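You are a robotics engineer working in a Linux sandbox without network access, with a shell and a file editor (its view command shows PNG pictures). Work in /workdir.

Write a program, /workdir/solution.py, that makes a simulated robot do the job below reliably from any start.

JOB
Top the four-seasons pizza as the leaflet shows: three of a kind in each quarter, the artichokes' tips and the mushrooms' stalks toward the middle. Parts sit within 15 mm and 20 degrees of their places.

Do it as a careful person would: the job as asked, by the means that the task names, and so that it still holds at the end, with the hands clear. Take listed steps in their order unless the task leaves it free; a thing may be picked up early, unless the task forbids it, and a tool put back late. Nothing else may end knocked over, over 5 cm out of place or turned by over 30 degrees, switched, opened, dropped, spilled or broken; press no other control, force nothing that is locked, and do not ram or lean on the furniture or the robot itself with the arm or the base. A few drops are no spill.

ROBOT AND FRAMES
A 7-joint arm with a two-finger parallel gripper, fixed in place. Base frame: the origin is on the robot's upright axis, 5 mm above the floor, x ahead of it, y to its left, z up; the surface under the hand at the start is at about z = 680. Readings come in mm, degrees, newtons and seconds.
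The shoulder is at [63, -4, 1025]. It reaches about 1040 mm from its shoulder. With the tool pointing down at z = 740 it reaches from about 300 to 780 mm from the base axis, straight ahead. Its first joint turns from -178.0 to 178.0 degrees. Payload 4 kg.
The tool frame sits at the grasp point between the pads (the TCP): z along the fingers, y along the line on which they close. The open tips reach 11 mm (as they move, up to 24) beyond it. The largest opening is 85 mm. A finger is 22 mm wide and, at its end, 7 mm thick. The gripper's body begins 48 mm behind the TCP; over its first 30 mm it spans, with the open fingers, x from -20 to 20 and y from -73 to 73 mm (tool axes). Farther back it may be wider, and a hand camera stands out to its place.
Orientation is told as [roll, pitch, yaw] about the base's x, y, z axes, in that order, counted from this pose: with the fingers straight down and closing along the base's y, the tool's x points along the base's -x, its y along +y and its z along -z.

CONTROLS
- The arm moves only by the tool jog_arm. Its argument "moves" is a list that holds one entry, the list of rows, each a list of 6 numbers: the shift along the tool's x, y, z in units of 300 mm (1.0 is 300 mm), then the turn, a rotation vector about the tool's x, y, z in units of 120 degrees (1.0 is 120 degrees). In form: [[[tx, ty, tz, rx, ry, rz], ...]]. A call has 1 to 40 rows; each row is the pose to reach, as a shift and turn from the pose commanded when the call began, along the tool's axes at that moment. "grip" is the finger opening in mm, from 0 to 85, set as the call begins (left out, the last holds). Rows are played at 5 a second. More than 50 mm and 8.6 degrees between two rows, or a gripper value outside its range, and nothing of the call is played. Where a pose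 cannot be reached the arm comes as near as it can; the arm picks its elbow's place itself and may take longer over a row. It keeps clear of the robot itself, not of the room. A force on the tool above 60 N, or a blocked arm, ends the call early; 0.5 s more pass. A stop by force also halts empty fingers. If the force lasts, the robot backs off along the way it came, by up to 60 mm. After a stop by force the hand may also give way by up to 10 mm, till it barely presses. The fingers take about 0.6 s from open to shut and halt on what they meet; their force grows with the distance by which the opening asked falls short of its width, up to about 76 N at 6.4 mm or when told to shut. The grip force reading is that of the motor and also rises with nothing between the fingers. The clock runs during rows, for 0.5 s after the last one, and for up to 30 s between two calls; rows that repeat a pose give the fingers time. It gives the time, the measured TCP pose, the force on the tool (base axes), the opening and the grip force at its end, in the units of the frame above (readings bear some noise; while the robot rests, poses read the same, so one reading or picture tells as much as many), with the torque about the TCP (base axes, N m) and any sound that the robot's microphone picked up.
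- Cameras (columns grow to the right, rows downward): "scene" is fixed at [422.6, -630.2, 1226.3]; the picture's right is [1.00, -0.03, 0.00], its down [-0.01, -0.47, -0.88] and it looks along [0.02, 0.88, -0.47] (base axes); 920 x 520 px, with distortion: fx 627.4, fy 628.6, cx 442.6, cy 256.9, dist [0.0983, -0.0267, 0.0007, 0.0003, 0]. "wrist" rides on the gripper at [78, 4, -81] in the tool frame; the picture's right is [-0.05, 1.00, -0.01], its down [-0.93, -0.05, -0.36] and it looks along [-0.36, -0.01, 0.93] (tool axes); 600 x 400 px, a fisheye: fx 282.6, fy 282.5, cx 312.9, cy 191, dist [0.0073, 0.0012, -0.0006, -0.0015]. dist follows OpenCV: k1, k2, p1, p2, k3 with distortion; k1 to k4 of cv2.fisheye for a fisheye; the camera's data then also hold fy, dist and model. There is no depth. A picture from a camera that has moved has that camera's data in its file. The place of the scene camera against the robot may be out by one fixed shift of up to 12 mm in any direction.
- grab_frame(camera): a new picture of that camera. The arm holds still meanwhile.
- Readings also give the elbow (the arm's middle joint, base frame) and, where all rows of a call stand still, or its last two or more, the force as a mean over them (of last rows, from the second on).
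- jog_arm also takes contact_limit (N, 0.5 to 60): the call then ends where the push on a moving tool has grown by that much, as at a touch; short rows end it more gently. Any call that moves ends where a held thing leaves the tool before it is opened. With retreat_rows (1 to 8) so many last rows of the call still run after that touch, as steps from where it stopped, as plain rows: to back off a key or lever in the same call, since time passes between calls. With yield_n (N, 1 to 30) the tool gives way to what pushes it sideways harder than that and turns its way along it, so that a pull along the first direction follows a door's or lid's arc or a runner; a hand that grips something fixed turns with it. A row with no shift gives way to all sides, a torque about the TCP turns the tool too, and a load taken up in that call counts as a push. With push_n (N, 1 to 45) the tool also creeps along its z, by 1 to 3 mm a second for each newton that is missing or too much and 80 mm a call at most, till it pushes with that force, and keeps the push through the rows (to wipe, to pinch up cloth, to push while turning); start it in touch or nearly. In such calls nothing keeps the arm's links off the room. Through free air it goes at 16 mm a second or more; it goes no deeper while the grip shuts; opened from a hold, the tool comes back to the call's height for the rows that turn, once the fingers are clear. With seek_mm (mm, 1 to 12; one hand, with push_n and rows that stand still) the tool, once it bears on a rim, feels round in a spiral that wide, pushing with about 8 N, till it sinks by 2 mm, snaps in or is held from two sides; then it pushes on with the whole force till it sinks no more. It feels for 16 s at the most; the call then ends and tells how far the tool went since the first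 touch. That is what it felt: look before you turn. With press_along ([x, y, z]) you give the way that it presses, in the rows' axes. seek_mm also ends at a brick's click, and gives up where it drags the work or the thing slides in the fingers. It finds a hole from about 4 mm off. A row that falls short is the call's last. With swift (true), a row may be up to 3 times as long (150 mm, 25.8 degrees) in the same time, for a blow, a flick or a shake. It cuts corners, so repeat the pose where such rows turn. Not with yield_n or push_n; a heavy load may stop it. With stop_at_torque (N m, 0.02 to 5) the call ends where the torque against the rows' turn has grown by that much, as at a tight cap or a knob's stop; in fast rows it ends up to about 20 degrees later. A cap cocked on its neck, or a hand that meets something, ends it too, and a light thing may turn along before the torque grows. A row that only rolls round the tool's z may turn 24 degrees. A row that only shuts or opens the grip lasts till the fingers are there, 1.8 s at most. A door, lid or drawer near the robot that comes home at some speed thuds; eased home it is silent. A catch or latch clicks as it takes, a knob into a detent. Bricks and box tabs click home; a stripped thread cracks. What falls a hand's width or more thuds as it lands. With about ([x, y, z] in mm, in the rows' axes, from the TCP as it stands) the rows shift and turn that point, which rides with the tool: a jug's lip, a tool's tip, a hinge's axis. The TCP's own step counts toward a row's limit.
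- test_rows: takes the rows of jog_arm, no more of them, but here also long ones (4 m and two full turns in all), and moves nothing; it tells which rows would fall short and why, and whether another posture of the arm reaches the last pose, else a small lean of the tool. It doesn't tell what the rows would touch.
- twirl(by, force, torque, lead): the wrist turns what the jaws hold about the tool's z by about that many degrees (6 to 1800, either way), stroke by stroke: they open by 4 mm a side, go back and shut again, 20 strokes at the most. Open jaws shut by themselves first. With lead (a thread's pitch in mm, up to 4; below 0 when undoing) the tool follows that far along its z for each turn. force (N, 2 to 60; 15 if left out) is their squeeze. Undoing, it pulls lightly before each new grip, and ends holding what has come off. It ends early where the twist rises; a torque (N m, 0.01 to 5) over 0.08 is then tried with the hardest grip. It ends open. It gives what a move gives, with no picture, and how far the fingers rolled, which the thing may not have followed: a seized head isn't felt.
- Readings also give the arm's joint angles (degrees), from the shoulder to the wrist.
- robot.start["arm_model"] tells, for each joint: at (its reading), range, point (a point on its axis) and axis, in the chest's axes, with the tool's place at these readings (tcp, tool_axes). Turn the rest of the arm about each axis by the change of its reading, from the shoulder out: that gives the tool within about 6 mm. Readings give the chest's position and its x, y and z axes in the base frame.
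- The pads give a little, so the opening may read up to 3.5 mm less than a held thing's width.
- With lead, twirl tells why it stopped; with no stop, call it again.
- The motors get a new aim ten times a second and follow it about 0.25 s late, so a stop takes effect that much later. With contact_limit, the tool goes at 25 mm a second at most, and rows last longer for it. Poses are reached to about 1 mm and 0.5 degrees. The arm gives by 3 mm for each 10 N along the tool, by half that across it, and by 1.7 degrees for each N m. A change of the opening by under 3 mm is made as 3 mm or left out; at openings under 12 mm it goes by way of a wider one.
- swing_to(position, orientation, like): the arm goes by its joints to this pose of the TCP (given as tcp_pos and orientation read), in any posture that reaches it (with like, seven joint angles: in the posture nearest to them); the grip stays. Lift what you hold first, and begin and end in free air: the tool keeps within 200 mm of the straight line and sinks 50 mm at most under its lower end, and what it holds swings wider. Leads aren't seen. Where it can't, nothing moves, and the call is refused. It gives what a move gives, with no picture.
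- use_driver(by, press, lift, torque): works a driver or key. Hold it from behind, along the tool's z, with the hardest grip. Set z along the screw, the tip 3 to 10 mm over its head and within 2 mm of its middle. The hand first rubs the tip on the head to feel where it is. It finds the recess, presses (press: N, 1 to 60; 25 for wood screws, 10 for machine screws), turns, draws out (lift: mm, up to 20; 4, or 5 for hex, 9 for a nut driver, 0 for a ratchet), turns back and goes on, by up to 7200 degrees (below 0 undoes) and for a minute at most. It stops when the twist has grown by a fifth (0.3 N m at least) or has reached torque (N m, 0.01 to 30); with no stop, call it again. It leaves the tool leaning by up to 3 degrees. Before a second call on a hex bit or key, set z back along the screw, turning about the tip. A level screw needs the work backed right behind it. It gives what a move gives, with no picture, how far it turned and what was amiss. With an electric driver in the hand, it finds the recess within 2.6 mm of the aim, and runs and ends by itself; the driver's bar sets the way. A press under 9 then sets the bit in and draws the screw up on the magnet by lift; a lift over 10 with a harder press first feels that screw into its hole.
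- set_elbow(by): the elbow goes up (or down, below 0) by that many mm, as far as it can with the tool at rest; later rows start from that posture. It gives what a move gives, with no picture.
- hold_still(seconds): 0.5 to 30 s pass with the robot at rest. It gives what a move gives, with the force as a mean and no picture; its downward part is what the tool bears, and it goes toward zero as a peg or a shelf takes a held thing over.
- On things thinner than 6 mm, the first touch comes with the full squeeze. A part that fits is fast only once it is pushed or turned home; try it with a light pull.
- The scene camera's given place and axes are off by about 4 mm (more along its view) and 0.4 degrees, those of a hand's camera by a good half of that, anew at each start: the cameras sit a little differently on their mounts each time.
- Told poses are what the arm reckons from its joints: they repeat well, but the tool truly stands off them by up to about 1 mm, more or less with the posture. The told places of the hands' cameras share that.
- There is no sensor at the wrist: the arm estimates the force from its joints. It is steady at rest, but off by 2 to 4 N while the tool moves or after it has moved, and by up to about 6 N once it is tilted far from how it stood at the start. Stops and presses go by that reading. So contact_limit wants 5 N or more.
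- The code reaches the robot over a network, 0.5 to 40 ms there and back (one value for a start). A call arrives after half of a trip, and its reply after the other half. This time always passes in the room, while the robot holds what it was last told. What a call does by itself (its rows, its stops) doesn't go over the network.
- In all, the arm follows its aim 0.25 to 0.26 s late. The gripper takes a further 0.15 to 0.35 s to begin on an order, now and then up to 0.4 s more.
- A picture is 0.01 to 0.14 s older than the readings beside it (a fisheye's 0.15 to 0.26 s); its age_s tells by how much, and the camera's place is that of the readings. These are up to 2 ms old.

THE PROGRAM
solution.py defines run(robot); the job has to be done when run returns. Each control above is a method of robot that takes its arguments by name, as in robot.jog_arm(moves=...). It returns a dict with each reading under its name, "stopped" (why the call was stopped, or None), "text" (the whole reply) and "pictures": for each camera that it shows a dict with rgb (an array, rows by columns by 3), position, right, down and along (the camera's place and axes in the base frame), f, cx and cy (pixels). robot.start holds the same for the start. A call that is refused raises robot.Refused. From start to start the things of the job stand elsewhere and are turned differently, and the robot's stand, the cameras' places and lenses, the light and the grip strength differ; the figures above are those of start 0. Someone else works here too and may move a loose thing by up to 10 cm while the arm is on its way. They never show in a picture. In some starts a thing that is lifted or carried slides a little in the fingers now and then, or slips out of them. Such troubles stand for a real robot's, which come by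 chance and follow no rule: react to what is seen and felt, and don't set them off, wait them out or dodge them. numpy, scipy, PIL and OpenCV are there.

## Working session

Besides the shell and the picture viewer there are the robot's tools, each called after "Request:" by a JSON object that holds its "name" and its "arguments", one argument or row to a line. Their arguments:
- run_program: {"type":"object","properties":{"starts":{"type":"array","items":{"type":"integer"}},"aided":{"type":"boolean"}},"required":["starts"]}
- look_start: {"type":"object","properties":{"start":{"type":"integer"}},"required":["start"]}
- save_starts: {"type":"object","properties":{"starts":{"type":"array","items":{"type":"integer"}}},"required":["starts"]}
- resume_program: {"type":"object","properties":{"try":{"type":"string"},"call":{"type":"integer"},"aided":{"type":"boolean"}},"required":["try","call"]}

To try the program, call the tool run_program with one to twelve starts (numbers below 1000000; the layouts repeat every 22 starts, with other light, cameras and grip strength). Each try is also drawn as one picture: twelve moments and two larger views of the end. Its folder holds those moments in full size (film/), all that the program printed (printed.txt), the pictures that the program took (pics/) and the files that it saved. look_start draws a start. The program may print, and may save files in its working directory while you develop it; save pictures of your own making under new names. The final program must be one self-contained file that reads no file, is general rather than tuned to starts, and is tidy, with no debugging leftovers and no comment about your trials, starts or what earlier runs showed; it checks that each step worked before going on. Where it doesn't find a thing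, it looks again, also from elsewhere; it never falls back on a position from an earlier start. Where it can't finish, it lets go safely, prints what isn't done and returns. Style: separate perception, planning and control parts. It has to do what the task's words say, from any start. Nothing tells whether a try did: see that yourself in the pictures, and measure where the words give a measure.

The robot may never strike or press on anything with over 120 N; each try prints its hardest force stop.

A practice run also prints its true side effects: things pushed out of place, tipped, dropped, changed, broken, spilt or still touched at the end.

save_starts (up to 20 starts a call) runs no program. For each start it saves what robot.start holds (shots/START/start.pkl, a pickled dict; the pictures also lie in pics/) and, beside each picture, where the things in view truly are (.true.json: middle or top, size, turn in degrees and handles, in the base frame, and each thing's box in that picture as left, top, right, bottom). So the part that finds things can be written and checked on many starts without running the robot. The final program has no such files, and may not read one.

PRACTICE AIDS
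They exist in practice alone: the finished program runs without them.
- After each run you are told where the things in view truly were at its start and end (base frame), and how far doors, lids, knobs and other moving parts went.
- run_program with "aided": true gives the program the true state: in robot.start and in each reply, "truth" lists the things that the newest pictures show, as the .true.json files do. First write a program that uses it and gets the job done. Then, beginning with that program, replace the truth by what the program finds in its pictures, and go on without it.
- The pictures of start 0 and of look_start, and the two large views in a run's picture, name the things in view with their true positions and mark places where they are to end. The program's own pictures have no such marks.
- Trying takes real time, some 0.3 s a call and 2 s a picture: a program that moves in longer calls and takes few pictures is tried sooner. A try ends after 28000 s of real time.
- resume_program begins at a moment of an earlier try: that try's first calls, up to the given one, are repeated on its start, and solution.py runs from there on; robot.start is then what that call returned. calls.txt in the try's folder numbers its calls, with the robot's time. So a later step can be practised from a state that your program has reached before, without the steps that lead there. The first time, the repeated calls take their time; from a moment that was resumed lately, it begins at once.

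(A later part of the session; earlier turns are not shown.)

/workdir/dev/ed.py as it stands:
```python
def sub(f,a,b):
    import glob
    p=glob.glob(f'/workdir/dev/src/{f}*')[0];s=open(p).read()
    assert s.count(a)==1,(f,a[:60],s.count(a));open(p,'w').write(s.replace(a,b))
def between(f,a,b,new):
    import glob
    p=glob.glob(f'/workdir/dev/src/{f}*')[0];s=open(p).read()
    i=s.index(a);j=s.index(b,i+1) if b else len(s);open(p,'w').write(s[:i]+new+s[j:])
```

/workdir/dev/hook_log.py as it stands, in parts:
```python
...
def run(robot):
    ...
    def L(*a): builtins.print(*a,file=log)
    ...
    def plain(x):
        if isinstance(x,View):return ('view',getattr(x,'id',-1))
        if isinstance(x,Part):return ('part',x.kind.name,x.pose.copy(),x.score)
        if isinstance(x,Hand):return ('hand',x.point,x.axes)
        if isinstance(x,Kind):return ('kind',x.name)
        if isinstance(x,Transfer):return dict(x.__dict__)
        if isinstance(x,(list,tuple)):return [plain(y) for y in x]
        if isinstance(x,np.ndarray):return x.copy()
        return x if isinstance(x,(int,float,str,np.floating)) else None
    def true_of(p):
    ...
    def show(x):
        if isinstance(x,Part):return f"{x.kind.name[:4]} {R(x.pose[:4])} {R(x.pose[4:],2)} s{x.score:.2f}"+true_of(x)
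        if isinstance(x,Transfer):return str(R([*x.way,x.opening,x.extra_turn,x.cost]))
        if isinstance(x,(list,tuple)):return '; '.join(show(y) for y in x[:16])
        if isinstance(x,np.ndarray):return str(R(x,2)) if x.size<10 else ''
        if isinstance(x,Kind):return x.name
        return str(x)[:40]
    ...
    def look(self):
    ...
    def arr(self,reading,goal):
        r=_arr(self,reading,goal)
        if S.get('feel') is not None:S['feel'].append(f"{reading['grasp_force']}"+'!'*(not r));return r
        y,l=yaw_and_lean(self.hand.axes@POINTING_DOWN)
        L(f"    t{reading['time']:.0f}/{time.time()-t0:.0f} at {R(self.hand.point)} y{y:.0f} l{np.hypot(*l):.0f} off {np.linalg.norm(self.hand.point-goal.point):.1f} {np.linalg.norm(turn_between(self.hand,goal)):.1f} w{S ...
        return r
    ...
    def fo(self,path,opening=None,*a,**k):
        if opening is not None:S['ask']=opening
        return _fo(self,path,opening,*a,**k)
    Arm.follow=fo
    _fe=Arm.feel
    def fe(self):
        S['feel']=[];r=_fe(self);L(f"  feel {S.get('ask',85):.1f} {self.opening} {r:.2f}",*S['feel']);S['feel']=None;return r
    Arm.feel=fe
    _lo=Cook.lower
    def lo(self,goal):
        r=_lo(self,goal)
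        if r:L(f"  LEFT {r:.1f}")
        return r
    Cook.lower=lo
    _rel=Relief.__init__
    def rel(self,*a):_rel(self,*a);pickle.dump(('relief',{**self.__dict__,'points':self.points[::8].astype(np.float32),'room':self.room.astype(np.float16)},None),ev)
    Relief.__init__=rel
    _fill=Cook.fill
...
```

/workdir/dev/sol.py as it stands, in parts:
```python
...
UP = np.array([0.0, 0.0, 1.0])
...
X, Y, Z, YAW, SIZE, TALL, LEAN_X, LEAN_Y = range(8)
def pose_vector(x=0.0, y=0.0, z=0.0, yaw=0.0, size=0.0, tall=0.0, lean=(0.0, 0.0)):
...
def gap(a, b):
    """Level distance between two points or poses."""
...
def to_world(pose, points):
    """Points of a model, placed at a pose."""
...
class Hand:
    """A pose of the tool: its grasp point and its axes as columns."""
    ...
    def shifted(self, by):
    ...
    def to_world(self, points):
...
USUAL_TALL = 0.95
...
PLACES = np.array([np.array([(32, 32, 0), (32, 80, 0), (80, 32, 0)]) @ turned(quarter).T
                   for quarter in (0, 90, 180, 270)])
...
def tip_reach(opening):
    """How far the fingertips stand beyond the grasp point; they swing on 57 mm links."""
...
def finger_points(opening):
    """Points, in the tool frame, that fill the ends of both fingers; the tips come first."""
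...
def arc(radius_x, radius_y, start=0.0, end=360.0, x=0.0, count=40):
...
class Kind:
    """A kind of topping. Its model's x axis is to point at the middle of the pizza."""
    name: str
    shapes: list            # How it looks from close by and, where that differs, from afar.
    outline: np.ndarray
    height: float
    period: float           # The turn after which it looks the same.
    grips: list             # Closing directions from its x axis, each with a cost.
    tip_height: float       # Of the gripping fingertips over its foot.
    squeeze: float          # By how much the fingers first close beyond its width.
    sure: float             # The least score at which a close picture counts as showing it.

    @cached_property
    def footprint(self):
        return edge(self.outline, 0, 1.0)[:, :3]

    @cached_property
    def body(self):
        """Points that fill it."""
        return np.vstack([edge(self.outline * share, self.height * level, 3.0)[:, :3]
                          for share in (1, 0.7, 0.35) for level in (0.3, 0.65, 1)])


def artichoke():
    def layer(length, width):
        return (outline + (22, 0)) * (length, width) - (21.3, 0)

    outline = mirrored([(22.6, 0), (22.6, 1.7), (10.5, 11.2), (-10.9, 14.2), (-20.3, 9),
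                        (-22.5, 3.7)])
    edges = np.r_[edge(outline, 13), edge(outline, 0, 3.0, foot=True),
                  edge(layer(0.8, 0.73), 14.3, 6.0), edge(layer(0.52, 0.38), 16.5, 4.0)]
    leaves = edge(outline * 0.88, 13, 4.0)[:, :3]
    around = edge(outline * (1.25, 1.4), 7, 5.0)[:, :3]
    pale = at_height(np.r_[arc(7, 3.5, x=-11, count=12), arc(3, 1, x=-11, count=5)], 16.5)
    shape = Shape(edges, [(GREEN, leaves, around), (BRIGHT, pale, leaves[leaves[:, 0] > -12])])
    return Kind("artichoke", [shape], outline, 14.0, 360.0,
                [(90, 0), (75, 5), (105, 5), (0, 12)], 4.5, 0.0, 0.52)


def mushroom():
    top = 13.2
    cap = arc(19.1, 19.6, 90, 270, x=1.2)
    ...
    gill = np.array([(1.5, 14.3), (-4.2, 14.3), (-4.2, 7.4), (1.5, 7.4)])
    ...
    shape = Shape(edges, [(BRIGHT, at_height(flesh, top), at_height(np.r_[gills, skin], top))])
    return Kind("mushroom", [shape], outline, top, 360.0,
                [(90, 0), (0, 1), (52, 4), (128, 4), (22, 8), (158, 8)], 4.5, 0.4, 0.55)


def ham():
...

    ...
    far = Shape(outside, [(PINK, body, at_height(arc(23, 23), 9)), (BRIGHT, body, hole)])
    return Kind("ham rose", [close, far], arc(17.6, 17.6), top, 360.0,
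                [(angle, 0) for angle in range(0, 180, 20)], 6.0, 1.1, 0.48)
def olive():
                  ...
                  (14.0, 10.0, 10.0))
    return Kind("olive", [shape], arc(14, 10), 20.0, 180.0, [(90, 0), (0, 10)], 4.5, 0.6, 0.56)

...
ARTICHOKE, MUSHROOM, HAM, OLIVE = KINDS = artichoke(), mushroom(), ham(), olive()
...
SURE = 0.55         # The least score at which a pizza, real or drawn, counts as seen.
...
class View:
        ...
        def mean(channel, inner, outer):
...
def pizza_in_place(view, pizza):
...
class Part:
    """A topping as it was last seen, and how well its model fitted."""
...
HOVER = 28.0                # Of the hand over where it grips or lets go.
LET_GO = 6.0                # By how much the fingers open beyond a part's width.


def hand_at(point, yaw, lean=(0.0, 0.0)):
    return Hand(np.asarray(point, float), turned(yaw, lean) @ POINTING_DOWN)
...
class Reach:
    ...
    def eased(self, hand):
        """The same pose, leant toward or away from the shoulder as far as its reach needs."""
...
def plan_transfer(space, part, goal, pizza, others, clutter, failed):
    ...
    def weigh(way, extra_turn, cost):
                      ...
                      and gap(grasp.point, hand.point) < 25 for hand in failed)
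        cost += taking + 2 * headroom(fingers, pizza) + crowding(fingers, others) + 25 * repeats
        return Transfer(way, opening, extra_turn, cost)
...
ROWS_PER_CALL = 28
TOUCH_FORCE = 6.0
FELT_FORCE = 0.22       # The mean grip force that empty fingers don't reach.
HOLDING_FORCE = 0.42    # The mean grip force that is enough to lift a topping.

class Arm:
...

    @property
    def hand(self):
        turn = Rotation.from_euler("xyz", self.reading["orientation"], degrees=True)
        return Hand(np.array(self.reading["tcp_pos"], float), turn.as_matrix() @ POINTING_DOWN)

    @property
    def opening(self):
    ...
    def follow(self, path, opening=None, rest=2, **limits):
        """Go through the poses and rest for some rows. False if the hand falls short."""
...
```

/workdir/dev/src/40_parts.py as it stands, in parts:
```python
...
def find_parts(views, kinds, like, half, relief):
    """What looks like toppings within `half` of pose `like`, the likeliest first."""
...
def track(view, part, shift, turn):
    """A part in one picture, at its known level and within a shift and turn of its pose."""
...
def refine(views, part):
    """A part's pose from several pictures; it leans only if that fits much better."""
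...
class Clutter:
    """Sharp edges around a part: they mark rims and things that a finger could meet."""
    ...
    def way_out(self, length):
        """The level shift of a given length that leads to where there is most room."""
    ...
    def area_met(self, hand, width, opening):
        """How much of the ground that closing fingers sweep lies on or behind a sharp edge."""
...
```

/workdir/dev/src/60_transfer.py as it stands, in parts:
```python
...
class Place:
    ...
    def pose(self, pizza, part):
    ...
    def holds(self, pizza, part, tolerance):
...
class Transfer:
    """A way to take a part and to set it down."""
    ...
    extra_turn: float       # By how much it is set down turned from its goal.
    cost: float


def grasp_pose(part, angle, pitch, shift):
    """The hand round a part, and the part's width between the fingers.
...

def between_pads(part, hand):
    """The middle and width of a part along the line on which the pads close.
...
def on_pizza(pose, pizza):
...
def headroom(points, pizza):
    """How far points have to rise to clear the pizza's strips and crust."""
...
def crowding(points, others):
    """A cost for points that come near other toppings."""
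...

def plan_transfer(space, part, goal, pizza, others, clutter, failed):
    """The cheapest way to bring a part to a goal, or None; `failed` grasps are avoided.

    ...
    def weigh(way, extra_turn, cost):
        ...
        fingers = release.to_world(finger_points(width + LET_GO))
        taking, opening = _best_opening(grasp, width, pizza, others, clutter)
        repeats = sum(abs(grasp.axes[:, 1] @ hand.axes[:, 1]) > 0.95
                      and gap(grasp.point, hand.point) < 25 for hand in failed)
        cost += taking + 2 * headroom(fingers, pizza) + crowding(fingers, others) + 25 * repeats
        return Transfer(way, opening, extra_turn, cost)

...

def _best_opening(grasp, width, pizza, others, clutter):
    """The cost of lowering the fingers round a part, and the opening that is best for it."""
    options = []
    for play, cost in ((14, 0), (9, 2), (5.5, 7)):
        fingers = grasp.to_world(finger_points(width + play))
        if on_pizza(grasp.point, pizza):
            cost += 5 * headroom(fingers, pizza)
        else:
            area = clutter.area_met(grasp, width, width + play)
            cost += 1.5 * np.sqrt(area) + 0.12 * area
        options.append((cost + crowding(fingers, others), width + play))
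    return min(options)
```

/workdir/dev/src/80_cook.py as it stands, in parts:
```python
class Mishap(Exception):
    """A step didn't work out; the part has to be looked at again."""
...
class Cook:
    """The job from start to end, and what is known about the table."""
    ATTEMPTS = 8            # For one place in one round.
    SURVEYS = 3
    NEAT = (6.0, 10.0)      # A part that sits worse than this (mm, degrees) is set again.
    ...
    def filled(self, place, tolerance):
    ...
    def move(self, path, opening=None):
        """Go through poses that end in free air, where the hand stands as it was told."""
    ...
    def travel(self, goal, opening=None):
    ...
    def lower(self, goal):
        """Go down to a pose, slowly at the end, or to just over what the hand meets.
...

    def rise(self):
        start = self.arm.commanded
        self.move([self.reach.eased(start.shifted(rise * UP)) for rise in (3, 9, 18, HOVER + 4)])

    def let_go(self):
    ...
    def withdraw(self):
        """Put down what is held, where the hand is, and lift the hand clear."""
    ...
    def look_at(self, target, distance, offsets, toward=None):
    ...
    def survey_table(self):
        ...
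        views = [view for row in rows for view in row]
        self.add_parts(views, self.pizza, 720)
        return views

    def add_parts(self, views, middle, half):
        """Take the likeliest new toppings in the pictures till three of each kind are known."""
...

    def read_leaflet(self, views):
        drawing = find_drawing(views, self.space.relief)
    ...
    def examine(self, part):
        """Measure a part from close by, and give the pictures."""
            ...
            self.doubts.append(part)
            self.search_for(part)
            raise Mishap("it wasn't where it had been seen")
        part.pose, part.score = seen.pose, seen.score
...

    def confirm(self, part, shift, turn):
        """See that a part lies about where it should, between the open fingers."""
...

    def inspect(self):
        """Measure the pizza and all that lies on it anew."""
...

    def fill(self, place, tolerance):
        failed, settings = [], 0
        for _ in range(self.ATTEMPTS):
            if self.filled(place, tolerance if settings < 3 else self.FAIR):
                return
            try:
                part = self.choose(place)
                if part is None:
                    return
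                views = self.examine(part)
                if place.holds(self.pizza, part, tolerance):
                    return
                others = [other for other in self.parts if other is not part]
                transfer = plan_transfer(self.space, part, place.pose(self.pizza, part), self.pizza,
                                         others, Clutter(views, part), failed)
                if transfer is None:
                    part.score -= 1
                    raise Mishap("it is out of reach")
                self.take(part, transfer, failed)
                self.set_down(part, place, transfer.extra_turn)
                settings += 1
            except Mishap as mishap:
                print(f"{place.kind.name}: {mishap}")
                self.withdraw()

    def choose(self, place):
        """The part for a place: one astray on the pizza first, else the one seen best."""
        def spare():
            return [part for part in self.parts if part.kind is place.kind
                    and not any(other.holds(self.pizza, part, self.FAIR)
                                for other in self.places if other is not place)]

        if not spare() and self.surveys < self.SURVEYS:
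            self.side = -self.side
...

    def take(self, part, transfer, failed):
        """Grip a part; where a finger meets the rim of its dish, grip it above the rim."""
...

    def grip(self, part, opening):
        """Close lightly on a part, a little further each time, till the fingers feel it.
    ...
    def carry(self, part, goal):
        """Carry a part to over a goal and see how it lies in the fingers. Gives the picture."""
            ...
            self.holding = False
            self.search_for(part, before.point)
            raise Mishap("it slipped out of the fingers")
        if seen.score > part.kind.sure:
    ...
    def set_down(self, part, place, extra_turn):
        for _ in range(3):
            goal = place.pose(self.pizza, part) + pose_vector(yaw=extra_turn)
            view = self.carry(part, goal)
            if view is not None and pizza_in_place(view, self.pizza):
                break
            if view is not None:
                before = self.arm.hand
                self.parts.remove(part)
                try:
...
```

```bash
cd /workdir && python3 - <<'EOF'
import sys;sys.path.insert(0,'/workdir/dev')
from ed import *
sub('50','''LET_GO = 6.0                # By how much the fingers open beyond a part's width.
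''','''LET_GO = 6.0                # By how much the fingers open beyond a part's width.
SLIDE = 20.0                # How far a part is drawn away from a rim.
SLIDE_OPENING = 8.0
''')
sub('60','''    cost: float


def grasp_pose''','''    hemmed_in: bool         # Whether even this way brings a finger onto a rim.
    cost: float


def grasp_pose''')
sub('60','''def between_pads''','''def touch_pose(part, axes):
    """The hand with the lowest part of its fingertips on the top of a part."""
    tips = finger_points(SLIDE_OPENING) @ axes.T
    lowest = tips[tips[:, Z] < tips[:, Z].min() + 1].mean(0)
    return Hand(to_world(part.pose, part.kind.top) - lowest, axes)


def between_pads''')
sub('60','taking, opening = _best_opening','taking, opening, area = _best_opening')
sub('60','Transfer(way, opening, extra_turn, cost)','Transfer(way, opening, extra_turn, area > 11, cost)')
between('60','def _best_opening',None,'''def _best_opening(grasp, width, pizza, others, clutter):
    """The least cost of lowering the fingers round a part, the opening and the area met."""
    options = []
    for play, cost in ((14, 0), (9, 2), (5.5, 7)):
        fingers, area = grasp.to_world(finger_points(width + play)), 0.0
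        if on_pizza(grasp.point, pizza):
            cost += 5 * headroom(fingers, pizza)
        else:
            area = clutter.area_met(grasp, width, width + play)
        cost += 1.5 * np.sqrt(area) + 0.12 * area + crowding(fingers, others)
        options.append((cost, width + play, area))
    return min(options)


''')
sub('10','''    height: float
''','''    top: tuple              # Where fingertips can be laid on it.
''')
sub('10','''    @cached_property
    def footprint''','''    @property
    def height(self):
        return self.top[Z]

    @cached_property
    def footprint''')
sub('10','outline, 14.0, 360.0,','outline, (-4, 0, 16.0), 360.0,')
sub('10','outline, top, 360.0,','outline, (-4, 0, top), 360.0,')
sub('10','arc(17.6, 17.6), top, 360.0,','arc(17.6, 17.6), (0, 0, top), 360.0,')
sub('10','arc(14, 10), 20.0, 180.0, [(90','arc(14, 10), (0, 0, 20.0), 180.0,\n                [(90')

sub('80','ATTEMPTS = 8            # For one place in one round.\n','ATTEMPTS = 10           # For one place in one round.\n    SLIDES = 3\n')
sub('80','''    def rise(self):
        start = self.arm.commanded
        self.move([self.reach.eased(start.shifted(rise * UP)) for rise in (3, 9, 18, HOVER + 4)])
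''','''    def press(self, goal):
        """Go down by small steps, from over a pose to under it, till the arm just gives."""
        self.arm.follow([goal.shifted(rise * UP) for rise in (14, 8, 5, 3.5)])
        lags = []
        for rise in np.arange(2.5, -6.5, -0.5):
            if not self.arm.follow([goal.shifted(rise * UP)], rest=1):
                break
            lags.append(self.arm.hand.point[Z] - self.arm.commanded.point[Z])
            if lags[-1] - min(lags) > LIGHT_PRESS:
                return
        raise Mishap("the fingertips didn't come to rest on it")

    def rise(self):
        start = self.arm.commanded
        path = [self.reach.eased(start.shifted(rise * UP)) for rise in (3, 9, 18, HOVER + 4)]
        if not self.arm.follow(path):
            self.move(path[-1:])
        self.arm.commanded = self.arm.hand
''')
sub('70','''TOUCH_FORCE = 6.0
''','''TOUCH_FORCE = 6.0
LIGHT_PRESS = 0.55      # By so many mm the arm gives when it presses with 2 N.
''')
between('80','    def add_parts','    def read_leaflet','''    def sightings(self, views, middle, half):
        """What looks like toppings of the kinds of which too few are known."""
        like = pose_vector(*middle[:2], self.pizza[Z] - 7, 0, self.pizza[SIZE], USUAL_TALL)
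        found = find_parts(views, list(filter(self.lacks, KINDS)), like, half, self.space.relief)
        return [part for part in found if self.is_new(part)]

    def lacks(self, kind):
        return sum(part.kind is kind for part in self.parts) < len(PLACES[0])

    def is_new(self, part):
        return all(gap(part.pose, known.pose) > 14 for known in self.parts)

    def add_parts(self, found):
        """Take the likeliest of the sightings till three of each kind are known."""
        def doubted(part):
            return sum(old.kind is part.kind and gap(old.pose, part.pose) < 12 for old in self.doubts)

        for part in sorted(found, key=lambda part: 0.15 * doubted(part) - part.score):
            if self.lacks(part.kind) and doubted(part) < 2 and self.is_new(part):
                self.parts.append(part)

    def search_for(self, part, spots):
        """Look for a lost part round one spot after another."""
        self.parts.remove(part)
        found = []
        for spot in (np.r_[spot[:2], self.pizza[Z]] for spot in spots):
            with contextlib.suppress(Mishap):
                found += self.sightings(self.look_at(spot, 270, self.SQUARE), spot, 190)
            if any(new.kind is part.kind and new.score > SURE for new in found):
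                break
        self.add_parts(found)

''')
sub('80','self.add_parts(views, self.pizza, 720)','self.add_parts(self.sightings(views, self.pizza, 720))')
sub('80','            self.search_for(part)\n','            self.search_for(part, [part.pose])\n')
between('80','    def confirm','    def inspect','''    def confirm(self, part, shift, turn, earlier=()):
        """See that a part lies about where it should; earlier pictures help to tell its level."""
        view = self.arm.look()
        seen = track(view, refine([*earlier, view], part) if earlier else part, shift, turn)
        if seen.score < part.kind.sure:
            raise Mishap("it wasn't between the fingers")
        part.pose = seen.pose

''')
between('80','    def fill(self','    def choose','''    def fill(self, place, tolerance):
        failed, settings, slides = [], 0, 0
        for _ in range(self.ATTEMPTS):
            if self.filled(place, tolerance if settings < 3 else self.FAIR):
                return
            try:
                part = self.choose(place)
                if part is None:
                    return
                views = self.examine(part)
                if place.holds(self.pizza, part, tolerance):
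                    return
                clutter = Clutter(views, part)
                others = [other for other in self.parts if other is not part]
                transfer = plan_transfer(self.space, part, place.pose(self.pizza, part), self.pizza,
                                         others, clutter, failed)
                if transfer is None:
                    part.score -= 1
                    raise Mishap("it is out of reach")
                grasp, _ = grasp_pose(part, *transfer.way)
                if transfer.hemmed_in and slides < self.SLIDES:
                    slides += 1
                    self.slide(part, views, grasp.axes, clutter.way_out(SLIDE))
                    continue
                failed.append(grasp)
                self.take(part, views, transfer)
                self.set_down(part, place, transfer.extra_turn)
                settings += 1
            except Mishap as mishap:
                print(f"{place.kind.name}: {mishap}")
                self.withdraw()

''')
between('80','    def take(self','    def grip(self','''    def slide(self, part, views, axes, shift):
        """Lay the fingertips on a part and draw it away from the rim beside it."""
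        self.travel(self.reach.eased(touch_pose(part, axes).shifted(HOVER * UP)), 50)
        self.confirm(part, 4.5, 0, views)
        self.arm.follow([], SLIDE_OPENING, rest=4)
        self.press(touch_pose(part, axes))
        start = self.arm.commanded
        self.arm.follow([start.shifted(share * shift) for share in np.linspace(0.1, 1, 10)])
        part.pose[:2] += 0.7 * (self.arm.hand.point - start.point)[:2]
        self.rise()

    def take(self, part, views, transfer):
        """Grip a part; where a finger meets the rim of its dish, grip it above the rim."""
        grasp, _ = grasp_pose(part, *transfer.way)
        self.travel(self.reach.eased(grasp.shifted(HOVER * UP)), transfer.opening)
        self.confirm(part, 4.5, 0, views)
        grasp, width = grasp_pose(part, *transfer.way)
        # The fingers grow longer as they close, so the open ones feel ahead by that much.
        growth = tip_reach(width) - tip_reach(transfer.opening)
        left = self.lower(grasp.shifted(-growth * UP))
        if part.kind.tip_height + left > part.kind.height - 3:
            raise Mishap("a finger met something beside it")
        self.move([grasp.shifted(left * UP)])
        self.confirm(part, 4.5, 0)
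        self.grip(part, transfer.opening)

''')
sub('80','''            self.search_for(part, before.point)
''','''            count = int(gap(part.pose, before.point) / 260 + 1.7)
            self.search_for(part, np.linspace(part.pose[:3], before.point, count)[::-1 if there else 1])
''')
sub('80','''        for _ in range(3):
            goal = place.pose(self.pizza, part) + pose_vector(yaw=extra_turn)
            view = self.carry(part, goal)
            if view is not None and pizza_in_place(view, self.pizza):
                break
            if view is not None:
                before = self.arm.hand
''','''        inspected = False
        for _ in range(4):
            goal = place.pose(self.pizza, part) + pose_vector(yaw=extra_turn)
            view = self.carry(part, goal)
            if view is not None and (inspected or pizza_in_place(view, self.pizza)):
                break
            if view is not None:
                before, inspected = self.arm.hand, True
''')
s=open('dev/src/80_cook.py').read().replace('failed','tried');open('dev/src/80_cook.py','w').write(s)
sub('60','others, clutter, failed):','others, clutter, tried):')
sub('60','; `failed` grasps are avoided.','; grasps `tried` before are avoided.')
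sub('60','for hand in failed','for hand in tried')
s=open('dev/hook_log.py').read()
s=s.replace("x.extra_turn,x.cost]))","x.extra_turn,x.cost]))+' HEM'*int(x.hemmed_in)").replace("(int,float,str,np.floating)","(int,float,str,np.floating,np.bool_)")
s=s.replace("""S['feel'].append(f"{reading['grasp_force']}"+'!'*(not r));return r""","""S['feel'].append((f"{self.hand.point[2]-goal.point[2]:.1f}/{reading['contact_force'][2]}" if S.get('press') else f"{reading['grasp_force']}")+'!'*(not r));return r""")
s=s.replace("    _lo=Cook.lower\n","""    _pr=Cook.press
    def pr(self,goal):
        S['feel']=[];S['press']=1
        try:_pr(self,goal)
        finally:L(f"  PRESS {self.arm.commanded.point[2]-goal.point[2]:.1f} g{self.arm.reading['grasp_force']}",*S['feel']);S['feel']=None;S['press']=0
    Cook.press=pr
    _lo=Cook.lower
""")
open('dev/hook_log.py','w').write(s)
EOF
grep -n "height" dev/src/40_parts.py dev/src/60_transfer.py | head; cat dev/build.sh; cat dev/takes.py
```

```text
dev/src/40_parts.py:51:        """The likeliest poses of a shape; size, height and level are those of pose `like`."""
dev/src/40_parts.py:103:    rise = np.radians(10) * part.kind.height
dev/src/40_parts.py:115:    top = 0.8 * part.kind.height * UP
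dev/src/60_transfer.py:45:    height = part.kind.tip_height + abs(slope) * FINGER_HALF_WIDTH + slope * contact
dev/src/60_transfer.py:46:    return Hand(middle + height * frame[:, 2] - axes @ (contact, 0, tip_reach(width)), axes), width
dev/src/60_transfer.py:61:    rim = part.kind.footprint + 0.6 * part.kind.height * UP
dev/src/60_transfer.py:79:    heights = np.maximum(STRIP_HEIGHT * np.clip((into_strip + 1.5) / 3, 0, 1),
dev/src/60_transfer.py:81:    return max(0.0, (heights * pizza[TALL] + 0.7 - local[:, 2]).max())
#!/bin/bash
cd /workdir; cat dev/src/*.py > dev/sol.py; cat dev/sol.py "$@" > solution.py
import re,glob,sys
# one line per grasp attempt; -a: all, else only those with trouble
ALL='-a' in sys.argv
for f in sorted(sum((glob.glob(f'runs/{a}/log.txt') for a in sys.argv[1:] if a[0]!='-'),[])):
    print('==',f[5:-8]);cur=None;t=0;mp='';out=[]
    for l in open(f):
        m=re.match(r'\s+t(\d+)/',l)
        if m:t=int(m[1])
        if 'measure_part' in l:
            m=re.search(r's (\w+) +\[(\S+), (\S+), .* s([-\d.]+)(?: err \[.*?\] (z\S+))?',l);mp=f"{m[1]} {float(m[2]):.0f},{float(m[3]):.0f} s{m[4]} {m[5] or ''}"
            if cur:out.append(cur);cur=None
        if 'plan_transfer' in l:cur=[f't{t} {mp}',re.sub(r'\.\d|,','',l.split('s ',1)[1].strip())];n=0
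        elif cur is None:
            if 'PRINT' in l or 'Error' in l:out.append([f't{t} {mp}','P:'+l[6:].strip()[-40:]])
            if 'STOP' in l:out.append([f't{t}','STOP'+l.split('STOP')[1][11:70]])
        elif 'LEFT' in l:cur.append('L'+l.split()[1])
        elif l.startswith('  feel'):
            w=l.split();n+=1
            if cur[-1][0]=='f':cur.pop()
            else:n=1
            cur.append(f"f{n}:{w[3]}"+'!'*('!' in l))
        elif '  track' in l:cur.append(re.search(r' s(-?\d\.\d+)',l)[1].lstrip('0'))
        elif 'STOP' in l:cur.append('!left' if 'left the' in l else '!touch' if 'changed by' in l else '!'+l.split('STOP')[1][11:60])
        elif 'False' in l:cur.append('!pizza')
        elif 'FILL' in l or 'follow_pizza' in l:out.append(cur);cur=None
        elif 'PRINT' in l:cur.append('P:'+l.strip()[-18:]);out.append(cur);cur=None
    last=None
    for c in out:
        s=' '.join(c)
        if (ALL or re.search(r'P:|!| L\d|STOP',s)) and c[1:2]+c[-1:]!=last:print(s[:170])
        last=c[1:2]+c[-1:]
```

```bash
cd /workdir && python3 - <<'EOF'
import sys;sys.path.insert(0,'/workdir/dev')
from ed import *
sub('60','25 * repeats','10 * repeats')
s=open('dev/takes.py').read()
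s=s.replace("        elif 'LEFT' in l:","        elif 'PRESS' in l:w=l.split();cur.append(' '.join(['S'+w[1],w[2],*w[-3:]]))\n        elif 'LEFT' in l:").replace("r'P:|!| L\\d|STOP'","r'P:|!| L\\d|STOP|HEM'")
open('dev/takes.py','w').write(s)
EOF
bash dev/build.sh dev/hook_log.py && cat > dev/a.py <<'EOF'
from util import *
p=Part(MUSHROOM,pose_vector(400,0,700,30,.9,.95),1)
for pitch in(0,10,26):print(touch_pose(p,grasp_pose(p,90,pitch,0)[0].axes).point)
EOF
python3 dev/a.py
```

```text
[396.88  -1.8  736.69]
[392.7   -4.22 737.92]
[397.49  -1.45 739.07]
```

Request:
{"name": "run_program", "arguments": {
  "starts": [6,7,8,13,17,20],
  "aided": true
}}

```text
start 6: the program ran to its end; ended at 1727 s after 1227 calls; force stops 0; side effects: none; picture: runs/018_start6/film.png
truly, at the start (base frame, mm): artichoke quarter middle [177.0, 624.0, 714.0], turned -6.0 degrees; artichoke quarter middle [49.0, 508.0, 710.0], turned -70.0 degrees; artichoke quarter middle [228.0, 810.0, 710.0], turned -175.0 degrees; mushroom slice middle [646.0, 315.0, 714.0], turned -178.0 degrees; mushroom slice middle [506.0, 260.0, 714.0], turned -144.0 degrees; mushroom slice middle [763.0, 309.0, 710.0], turned 10.0 degrees; ham rose middle [563.0, 391.0, 715.0], turned -95.0 degrees; ham rose middle [-71.0, 652.0, 711.0], turned 83.0 degrees; ham rose middle [699.0, 379.0, 715.0], turned -27.0 degrees; olive middle [588.0, 160.0, 713.0], turned -126.0 degrees; olive middle [55.0, 671.0, 717.0], turned -120.0 degrees; olive middle [20.0, 664.0, 717.0], turned -79.0 degrees; pizza base middle [349.0, 495.0, 716.0], turned -1.0 degrees; pizza tin middle [349.0, 495.0, 711.0], turned -1.0 degrees; mushroom dish middle [520.0, 353.0, 711.0], turned -23.0 degrees
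truly, at the end (base frame, mm): artichoke quarter middle [381.0, 571.0, 721.0], turned -113.0 degrees; artichoke quarter middle [379.0, 525.0, 721.0], turned -135.0 degrees; artichoke quarter middle [427.0, 525.0, 721.0], turned -162.0 degrees; mushroom slice middle [647.0, 314.0, 714.0], turned -179.0 degrees; mushroom slice middle [485.0, 271.0, 714.0], turned -144.0 degrees; mushroom slice middle [318.0, 527.0, 720.0], turned -48.0 degrees; ham rose middle [272.0, 465.0, 722.0], turned 19.0 degrees; ham rose middle [318.0, 465.0, 722.0], turned 37.0 degrees; ham rose middle [318.0, 419.0, 722.0], turned 69.0 degrees; olive middle [380.0, 417.0, 724.0], turned -70.0 degrees; olive middle [427.0, 463.0, 724.0], turned -18.0 degrees; olive middle [380.0, 463.0, 724.0], turned -40.0 degrees; pizza base middle [349.0, 495.0, 716.0], turned -1.0 degrees; pizza tin middle [347.0, 495.0, 711.0], turned -1.0 degrees; artichoke dish middle [155.0, 612.0, 711.0], turned -42.0 degrees; mushroom dish middle [537.0, 350.0, 711.0], turned -45.0 degrees
artichoke: it wasn't between the fingers
artichoke: it is out of reach
artichoke: it is out of reach
artichoke: it wasn't between the fingers
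artichoke: it is out of reach
artichoke: it is out of reach
artichoke: it is out of reach
artichoke: it wasn't between the fingers
artichoke: it is out of reach
artichoke: it is out of reach
mushroom: a finger met something beside it
mushroom: a finger met something beside it
mushroom: the fingers closed on nothing
mushroom: it slipped out of the fingers
mushroom: a finger met something beside it
mushroom: it slipped out of the fingers
mushroom: a finger met something beside it
mushroom: it slipped out of the fingers
mushroom: it slipped out of the fingers
mushroom: a finger met something beside it
mushroom: a finger met something beside it
mushroom: it slipped out of the fingers
mushroom: a finger met something beside it
mushroom: a finger met something beside it
mushroom: a finger met something beside it
mushroom: a finger met something beside it
mushroom: a finger met something beside it
mushroom: a finger met something beside it
mushroom: a finger met something beside it
mushroom: a finger met something beside it
mushroom: a finger met something beside it
mushroom: a finger met something beside it
mushroom: a finger met something beside it
mushroom: a finger met something beside it
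mushroom: a finger met something beside it
mushroom: a finger met something beside it
mushroom: a finger met something beside it
mushroom: a finger met something beside it
mushroom: a finger met something beside it
mushroom: a finger met something beside it
mushroom: a finger met something beside it
mushroom: a finger met something beside it
mushroom: a finger met something beside it
mushroom: a finger met something beside it
mushroom: a finger met something beside it
mushroom: a finger met something beside it
mushroom: a finger met something beside it
mushroom: a finger met something beside it
mushroom: a finger met something beside it
mushroom: a finger met something beside it
mushroom: a finger met something beside it
mushroom: a finger met something beside it
Not done: these places are empty or off: mushroom, mushroom.

start 7: the program ran to its end; ended at 1793 s after 1299 calls; force stops 0; side effects: none; picture: runs/018_start7/film.png
truly, at the start (base frame, mm): artichoke quarter middle [62.0, 457.0, 843.0], turned 159.0 degrees; artichoke quarter middle [229.0, 538.0, 847.0], turned 68.0 degrees; artichoke quarter middle [274.0, 780.0, 843.0], turned -46.0 degrees; mushroom slice middle [482.0, 101.0, 847.0], turned 64.0 degrees; mushroom slice middle [558.0, 52.0, 847.0], turned 124.0 degrees; mushroom slice middle [599.0, 256.0, 847.0], turned -117.0 degrees; ham rose middle [539.0, 171.0, 849.0], turned -146.0 degrees; ham rose middle [-38.0, 550.0, 845.0], turned -18.0 degrees; ham rose middle [646.0, 80.0, 849.0], turned 172.0 degrees; olive middle [169.0, 742.0, 850.0], turned -128.0 degrees; olive middle [744.0, 88.0, 846.0], turned -71.0 degrees; olive middle [675.0, 344.0, 846.0], turned -109.0 degrees; pizza base middle [375.0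, 384.0, 850.0], turned -57.0 degrees; artichoke dish middle [213.0, 559.0, 844.0], turned -42.0 degrees; pizza tin middle [375.0, 384.0, 844.0], turned -57.0 degrees; olive dish middle [106.0, 653.0, 844.0], turned 139.0 degrees
truly, at the end (base frame, mm): artichoke quarter middle [417.0, 376.0, 855.0], turned 165.0 degrees; artichoke quarter middle [457.0, 402.0, 855.0], turned -169.0 degrees; artichoke quarter middle [274.0, 780.0, 843.0], turned -46.0 degrees; mushroom slice middle [481.0, 134.0, 847.0], turned 66.0 degrees; mushroom slice middle [355.0, 470.0, 855.0], turned -78.0 degrees; mushroom slice middle [384.0, 430.0, 855.0], turned -102.0 degrees; ham rose middle [329.0, 394.0, 857.0], turned -20.0 degrees; ham rose middle [304.0, 436.0, 857.0], turned -38.0 degrees; ham rose middle [288.0, 369.0, 857.0], turned 9.0 degrees; olive middle [325.0, 315.0, 858.0], turned -112.0 degrees; olive middle [391.0, 302.0, 858.0], turned -78.0 degrees; olive middle [365.0, 342.0, 858.0], turned -93.0 degrees; pizza base middle [375.0, 384.0, 850.0], turned -57.0 degrees; pizza tin middle [374.0, 384.0, 844.0], turned -57.0 degrees; mushroom dish middle [520.0, 224.0, 844.0], turned -35.0 degrees; pizza leaflet middle [553.0, 644.0, 983.0], turned -38.0 degrees
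artichoke: it is out of reach
artichoke: it is out of reach
artichoke: it is out of reach
artichoke: it is out of reach
artichoke: it is out of reach
artichoke: it is out of reach
artichoke: it is out of reach
artichoke: it is out of reach
artichoke: it is out of reach
artichoke: it is out of reach
mushroom: the fingers closed on nothing
mushroom: a finger met something beside it
mushroom: a finger met something beside it
mushroom: a finger met something beside it
mushroom: a finger met something beside it
mushroom: a finger met something beside it
mushroom: a finger met something beside it
artichoke: it is out of reach
artichoke: it is out of reach
artichoke: it is out of reach
artichoke: it is out of reach
artichoke: it is out of reach
artichoke: it is out of reach
artichoke: it is out of reach
artichoke: it is out of reach
artichoke: it is out of reach
artichoke: it is out of reach
mushroom: a finger met something beside it
mushroom: a finger met something beside it
mushroom: a finger met something beside it
mushroom: it slipped out of the fingers
mushroom: a finger met something beside it
mushroom: a finger met something beside it
mushroom: a finger met something beside it
artichoke: it is out of reach
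artichoke: it is out of reach
artichoke: it is out of reach
artichoke: it is out of reach
artichoke: it is out of reach
artichoke: it is out of reach
artichoke: it is out of reach
artichoke: it is out of reach
artichoke: it is out of reach
artichoke: it is out of reach
mushroom: it slipped out of the fingers
mushroom: it slipped out of the fingers
mushroom: it slipped out of the fingers
mushroom: a finger met something beside it
mushroom: a finger met something beside it
mushroom: it slipped out of the fingers
mushroom: it slipped out of the fingers
Not done: these places are empty or off: artichoke, mushroom.

start 8: the program ran to its end; ended at 763 s after 521 calls; force stops 0; side effects: none; picture: runs/018_start8/film.png
truly, at the start (base frame, mm): artichoke quarter middle [358.0, 474.0, 696.0], turned 98.0 degrees; artichoke quarter middle [503.0, 573.0, 692.0], turned -123.0 degrees; artichoke quarter middle [406.0, 528.0, 696.0], turned -104.0 degrees; mushroom slice middle [483.0, 8.0, 692.0], turned -136.0 degrees; mushroom slice middle [694.0, 140.0, 696.0], turned 146.0 degrees; mushroom slice middle [772.0, 202.0, 692.0], turned 95.0 degrees; ham rose middle [167.0, 639.0, 694.0], turned -7.0 degrees; ham rose middle [380.0, 629.0, 698.0], turned -153.0 degrees; ham rose middle [845.0, 148.0, 694.0], turned 17.0 degrees; olive middle [103.0, 598.0, 696.0], turned 12.0 degrees; olive middle [697.0, -141.0, 696.0], turned -51.0 degrees; olive middle [895.0, 24.0, 696.0], turned -84.0 degrees; pizza base middle [515.0, 293.0, 699.0], turned -21.0 degrees; pizza tin middle [515.0, 293.0, 694.0], turned -21.0 degrees; mushroom dish middle [646.0, 98.0, 692.0], turned -57.0 degrees; artichoke dish middle [377.0, 473.0, 692.0], turned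 -46.0 degrees
truly, at the end (base frame, mm): artichoke quarter middle [568.0, 351.0, 704.0], turned -135.0 degrees; artichoke quarter middle [551.0, 309.0, 704.0], turned -156.0 degrees; artichoke quarter middle [593.0, 294.0, 704.0], turned -179.0 degrees; mushroom slice middle [497.0, 330.0, 704.0], turned -65.0 degrees; mushroom slice middle [514.0, 372.0, 704.0], turned -90.0 degrees; mushroom slice middle [456.0, 346.0, 704.0], turned -42.0 degrees; ham rose middle [477.0, 276.0, 706.0], turned 19.0 degrees; ham rose middle [436.0, 292.0, 706.0], turned -8.0 degrees; ham rose middle [462.0, 235.0, 706.0], turned 45.0 degrees; olive middle [516.0, 212.0, 708.0], turned 97.0 degrees; olive middle [533.0, 255.0, 708.0], turned -62.0 degrees; olive middle [573.0, 238.0, 708.0], turned -30.0 degrees; pizza base middle [515.0, 293.0, 699.0], turned -21.0 degrees; pizza tin middle [515.0, 293.0, 694.0], turned -21.0 degrees; artichoke dish middle [378.0, 474.0, 692.0], turned -46.0 degrees; mushroom dish middle [646.0, 98.0, 692.0], turned -57.0 degrees
All twelve toppings are in their places.

start 13: the program ran to its end; ended at 684 s after 485 calls; force stops 0; side effects: none; picture: runs/018_start13/film.png
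truly, at the start (base frame, mm): artichoke quarter middle [463.0, 553.0, 732.0], turned -126.0 degrees; artichoke quarter middle [269.0, 413.0, 736.0], turned -114.0 degrees; artichoke quarter middle [136.0, 408.0, 732.0], turned 173.0 degrees; mushroom slice middle [551.0, 55.0, 736.0], turned -64.0 degrees; mushroom slice middle [173.0, 587.0, 732.0], turned 71.0 degrees; mushroom slice middle [773.0, -84.0, 732.0], turned -71.0 degrees; ham rose middle [749.0, 153.0, 734.0], turned 41.0 degrees; ham rose middle [205.0, 315.0, 734.0], turned -145.0 degrees; ham rose middle [170.0, 516.0, 738.0], turned 135.0 degrees; olive middle [563.0, -189.0, 735.0], turned -32.0 degrees; olive middle [714.0, -40.0, 739.0], turned -130.0 degrees; olive middle [520.0, -48.0, 735.0], turned 38.0 degrees; mushroom dish middle [619.0, 86.0, 733.0], turned -61.0 degrees; olive dish middle [647.0, -63.0, 733.0], turned -56.0 degrees; pizza base middle [435.0, 243.0, 739.0], turned -112.0 degrees; pizza tin middle [435.0, 243.0, 733.0], turned -112.0 degrees
truly, at the end (base frame, mm): artichoke quarter middle [517.0, 243.0, 743.0], turned 178.0 degrees; artichoke quarter middle [474.0, 260.0, 743.0], turned -160.0 degrees; artichoke quarter middle [493.0, 304.0, 743.0], turned -135.0 degrees; mushroom slice middle [436.0, 327.0, 743.0], turned -90.0 degrees; mushroom slice middle [417.0, 284.0, 743.0], turned -69.0 degrees; mushroom slice middle [375.0, 301.0, 743.0], turned -42.0 degrees; ham rose middle [378.0, 183.0, 745.0], turned 44.0 degrees; ham rose middle [396.0, 226.0, 745.0], turned 21.0 degrees; ham rose middle [352.0, 243.0, 745.0], turned -5.0 degrees; olive middle [434.0, 161.0, 746.0], turned -95.0 degrees; olive middle [453.0, 202.0, 746.0], turned -62.0 degrees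; olive middle [495.0, 185.0, 746.0], turned 149.0 degrees; pizza base middle [435.0, 243.0, 739.0], turned -112.0 degrees; pizza tin middle [435.0, 243.0, 733.0], turned -112.0 degrees; artichoke dish middle [321.0, 453.0, 733.0], turned -54.0 degrees; mushroom dish middle [619.0, 86.0, 733.0], turned -61.0 degrees
All twelve toppings are in their places.

start 17: the program ran to its end; ended at 1047 s after 750 calls; force stops 0; side effects: none; picture: runs/018_start17/film.png
truly, at the start (base frame, mm): artichoke quarter middle [225.0, 307.0, 704.0], turned -26.0 degrees; artichoke quarter middle [335.0, 440.0, 707.0], turned 36.0 degrees; artichoke quarter middle [413.0, 526.0, 707.0], turned 39.0 degrees; mushroom slice middle [679.0, 79.0, 707.0], turned 0.0 degrees; mushroom slice middle [413.0, 706.0, 704.0], turned 21.0 degrees; mushroom slice middle [495.0, -85.0, 704.0], turned -31.0 degrees; ham rose middle [452.0, -25.0, 706.0], turned -149.0 degrees; ham rose middle [623.0, -65.0, 709.0], turned -179.0 degrees; ham rose middle [196.0, 617.0, 706.0], turned -41.0 degrees; olive middle [262.0, 581.0, 711.0], turned 49.0 degrees; olive middle [661.0, -155.0, 707.0], turned -46.0 degrees; olive middle [272.0, 526.0, 711.0], turned 126.0 degrees; olive dish middle [262.0, 550.0, 704.0], turned 109.0 degrees; artichoke dish middle [364.0, 459.0, 704.0], turned -58.0 degrees; portion ring middle [80.0, 718.0, 702.0], turned 0.0 degrees; colour button middle [187.0, 743.0, 705.0], turned -5.0 degrees
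truly, at the end (base frame, mm): artichoke quarter middle [498.0, 217.0, 715.0], turned 134.0 degrees; artichoke quarter middle [541.0, 217.0, 715.0], turned 160.0 degrees; artichoke quarter middle [499.0, 176.0, 715.0], turned 113.0 degrees; mushroom slice middle [541.0, 272.0, 715.0], turned -159.0 degrees; mushroom slice middle [500.0, 272.0, 715.0], turned -134.0 degrees; mushroom slice middle [499.0, 312.0, 715.0], turned -112.0 degrees; ham rose middle [443.0, 312.0, 717.0], turned -68.0 degrees; ham rose middle [401.0, 271.0, 717.0], turned -22.0 degrees; ham rose middle [444.0, 270.0, 717.0], turned -54.0 degrees; olive middle [403.0, 214.0, 718.0], turned -151.0 degrees; olive middle [444.0, 216.0, 718.0], turned 36.0 degrees; olive middle [445.0, 174.0, 718.0], turned 78.0 degrees; pizza base middle [473.0, 243.0, 710.0], turned 0.0 degrees; pizza tin middle [473.0, 243.0, 705.0], turned 0.0 degrees; mushroom dish middle [594.0, 63.0, 704.0], turned -73.0 degrees; artichoke dish middle [365.0, 459.0, 704.0], turned -58.0 degrees
artichoke: it wasn't between the fingers
artichoke: it wasn't where it had been seen
artichoke: it slipped out of the fingers
mushroom: it slipped out of the fingers
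All twelve toppings are in their places.

start 20: the program ran to its end; ended at 663 s after 462 calls; force stops 0; side effects: none; picture: runs/018_start20/film.png
truly, at the start (base frame, mm): artichoke quarter middle [501.0, -609.0, 676.0], turned -71.0 degrees; artichoke quarter middle [767.0, 46.0, 676.0], turned 40.0 degrees; artichoke quarter middle [675.0, 98.0, 676.0], turned 99.0 degrees; mushroom slice middle [18.0, -564.0, 675.0], turned -120.0 degrees; mushroom slice middle [209.0, -457.0, 679.0], turned -116.0 degrees; mushroom slice middle [459.0, 73.0, 675.0], turned -103.0 degrees; ham rose middle [66.0, -535.0, 677.0], turned -36.0 degrees; ham rose middle [180.0, -587.0, 681.0], turned -25.0 degrees; ham rose middle [348.0, -753.0, 677.0], turned 176.0 degrees; olive middle [772.0, -59.0, 679.0], turned -66.0 degrees; olive middle [531.0, 54.0, 683.0], turned 131.0 degrees; olive middle [684.0, -145.0, 679.0], turned 96.0 degrees; artichoke dish middle [531.0, -84.0, 677.0], turned -120.0 degrees; pizza leaflet middle [707.0, -374.0, 805.0], turned -121.0 degrees; olive dish middle [625.0, 17.0, 677.0], turned 53.0 degrees; pizza base middle [405.0, -309.0, 682.0], turned -141.0 degrees
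truly, at the end (base frame, mm): artichoke quarter middle [367.0, -376.0, 686.0], turned 60.0 degrees; artichoke quarter middle [400.0, -349.0, 686.0], turned 86.0 degrees; artichoke quarter middle [426.0, -382.0, 686.0], turned 107.0 degrees; mushroom slice middle [443.0, -315.0, 686.0], turned 174.0 degrees; mushroom slice middle [470.0, -347.0, 686.0], turned 151.0 degrees; mushroom slice middle [476.0, -287.0, 686.0], turned -162.0 degrees; ham rose middle [382.0, -238.0, 688.0], turned -72.0 degrees; ham rose middle [407.0, -270.0, 688.0], turned -98.0 degrees; ham rose middle [443.0, -241.0, 688.0], turned -121.0 degrees; olive middle [331.0, -331.0, 689.0], turned -166.0 degrees; olive middle [338.0, -270.0, 689.0], turned -26.0 degrees; olive middle [365.0, -303.0, 689.0], turned -4.0 degrees; pizza base middle [405.0, -309.0, 682.0], turned -141.0 degrees; pizza tin middle [405.0, -309.0, 677.0], turned -141.0 degrees; mushroom dish middle [267.0, -488.0, 677.0], turned -117.0 degrees; pizza leaflet middle [707.0, -374.0, 805.0], turned -121.0 degrees
All twelve toppings are in their places.
```

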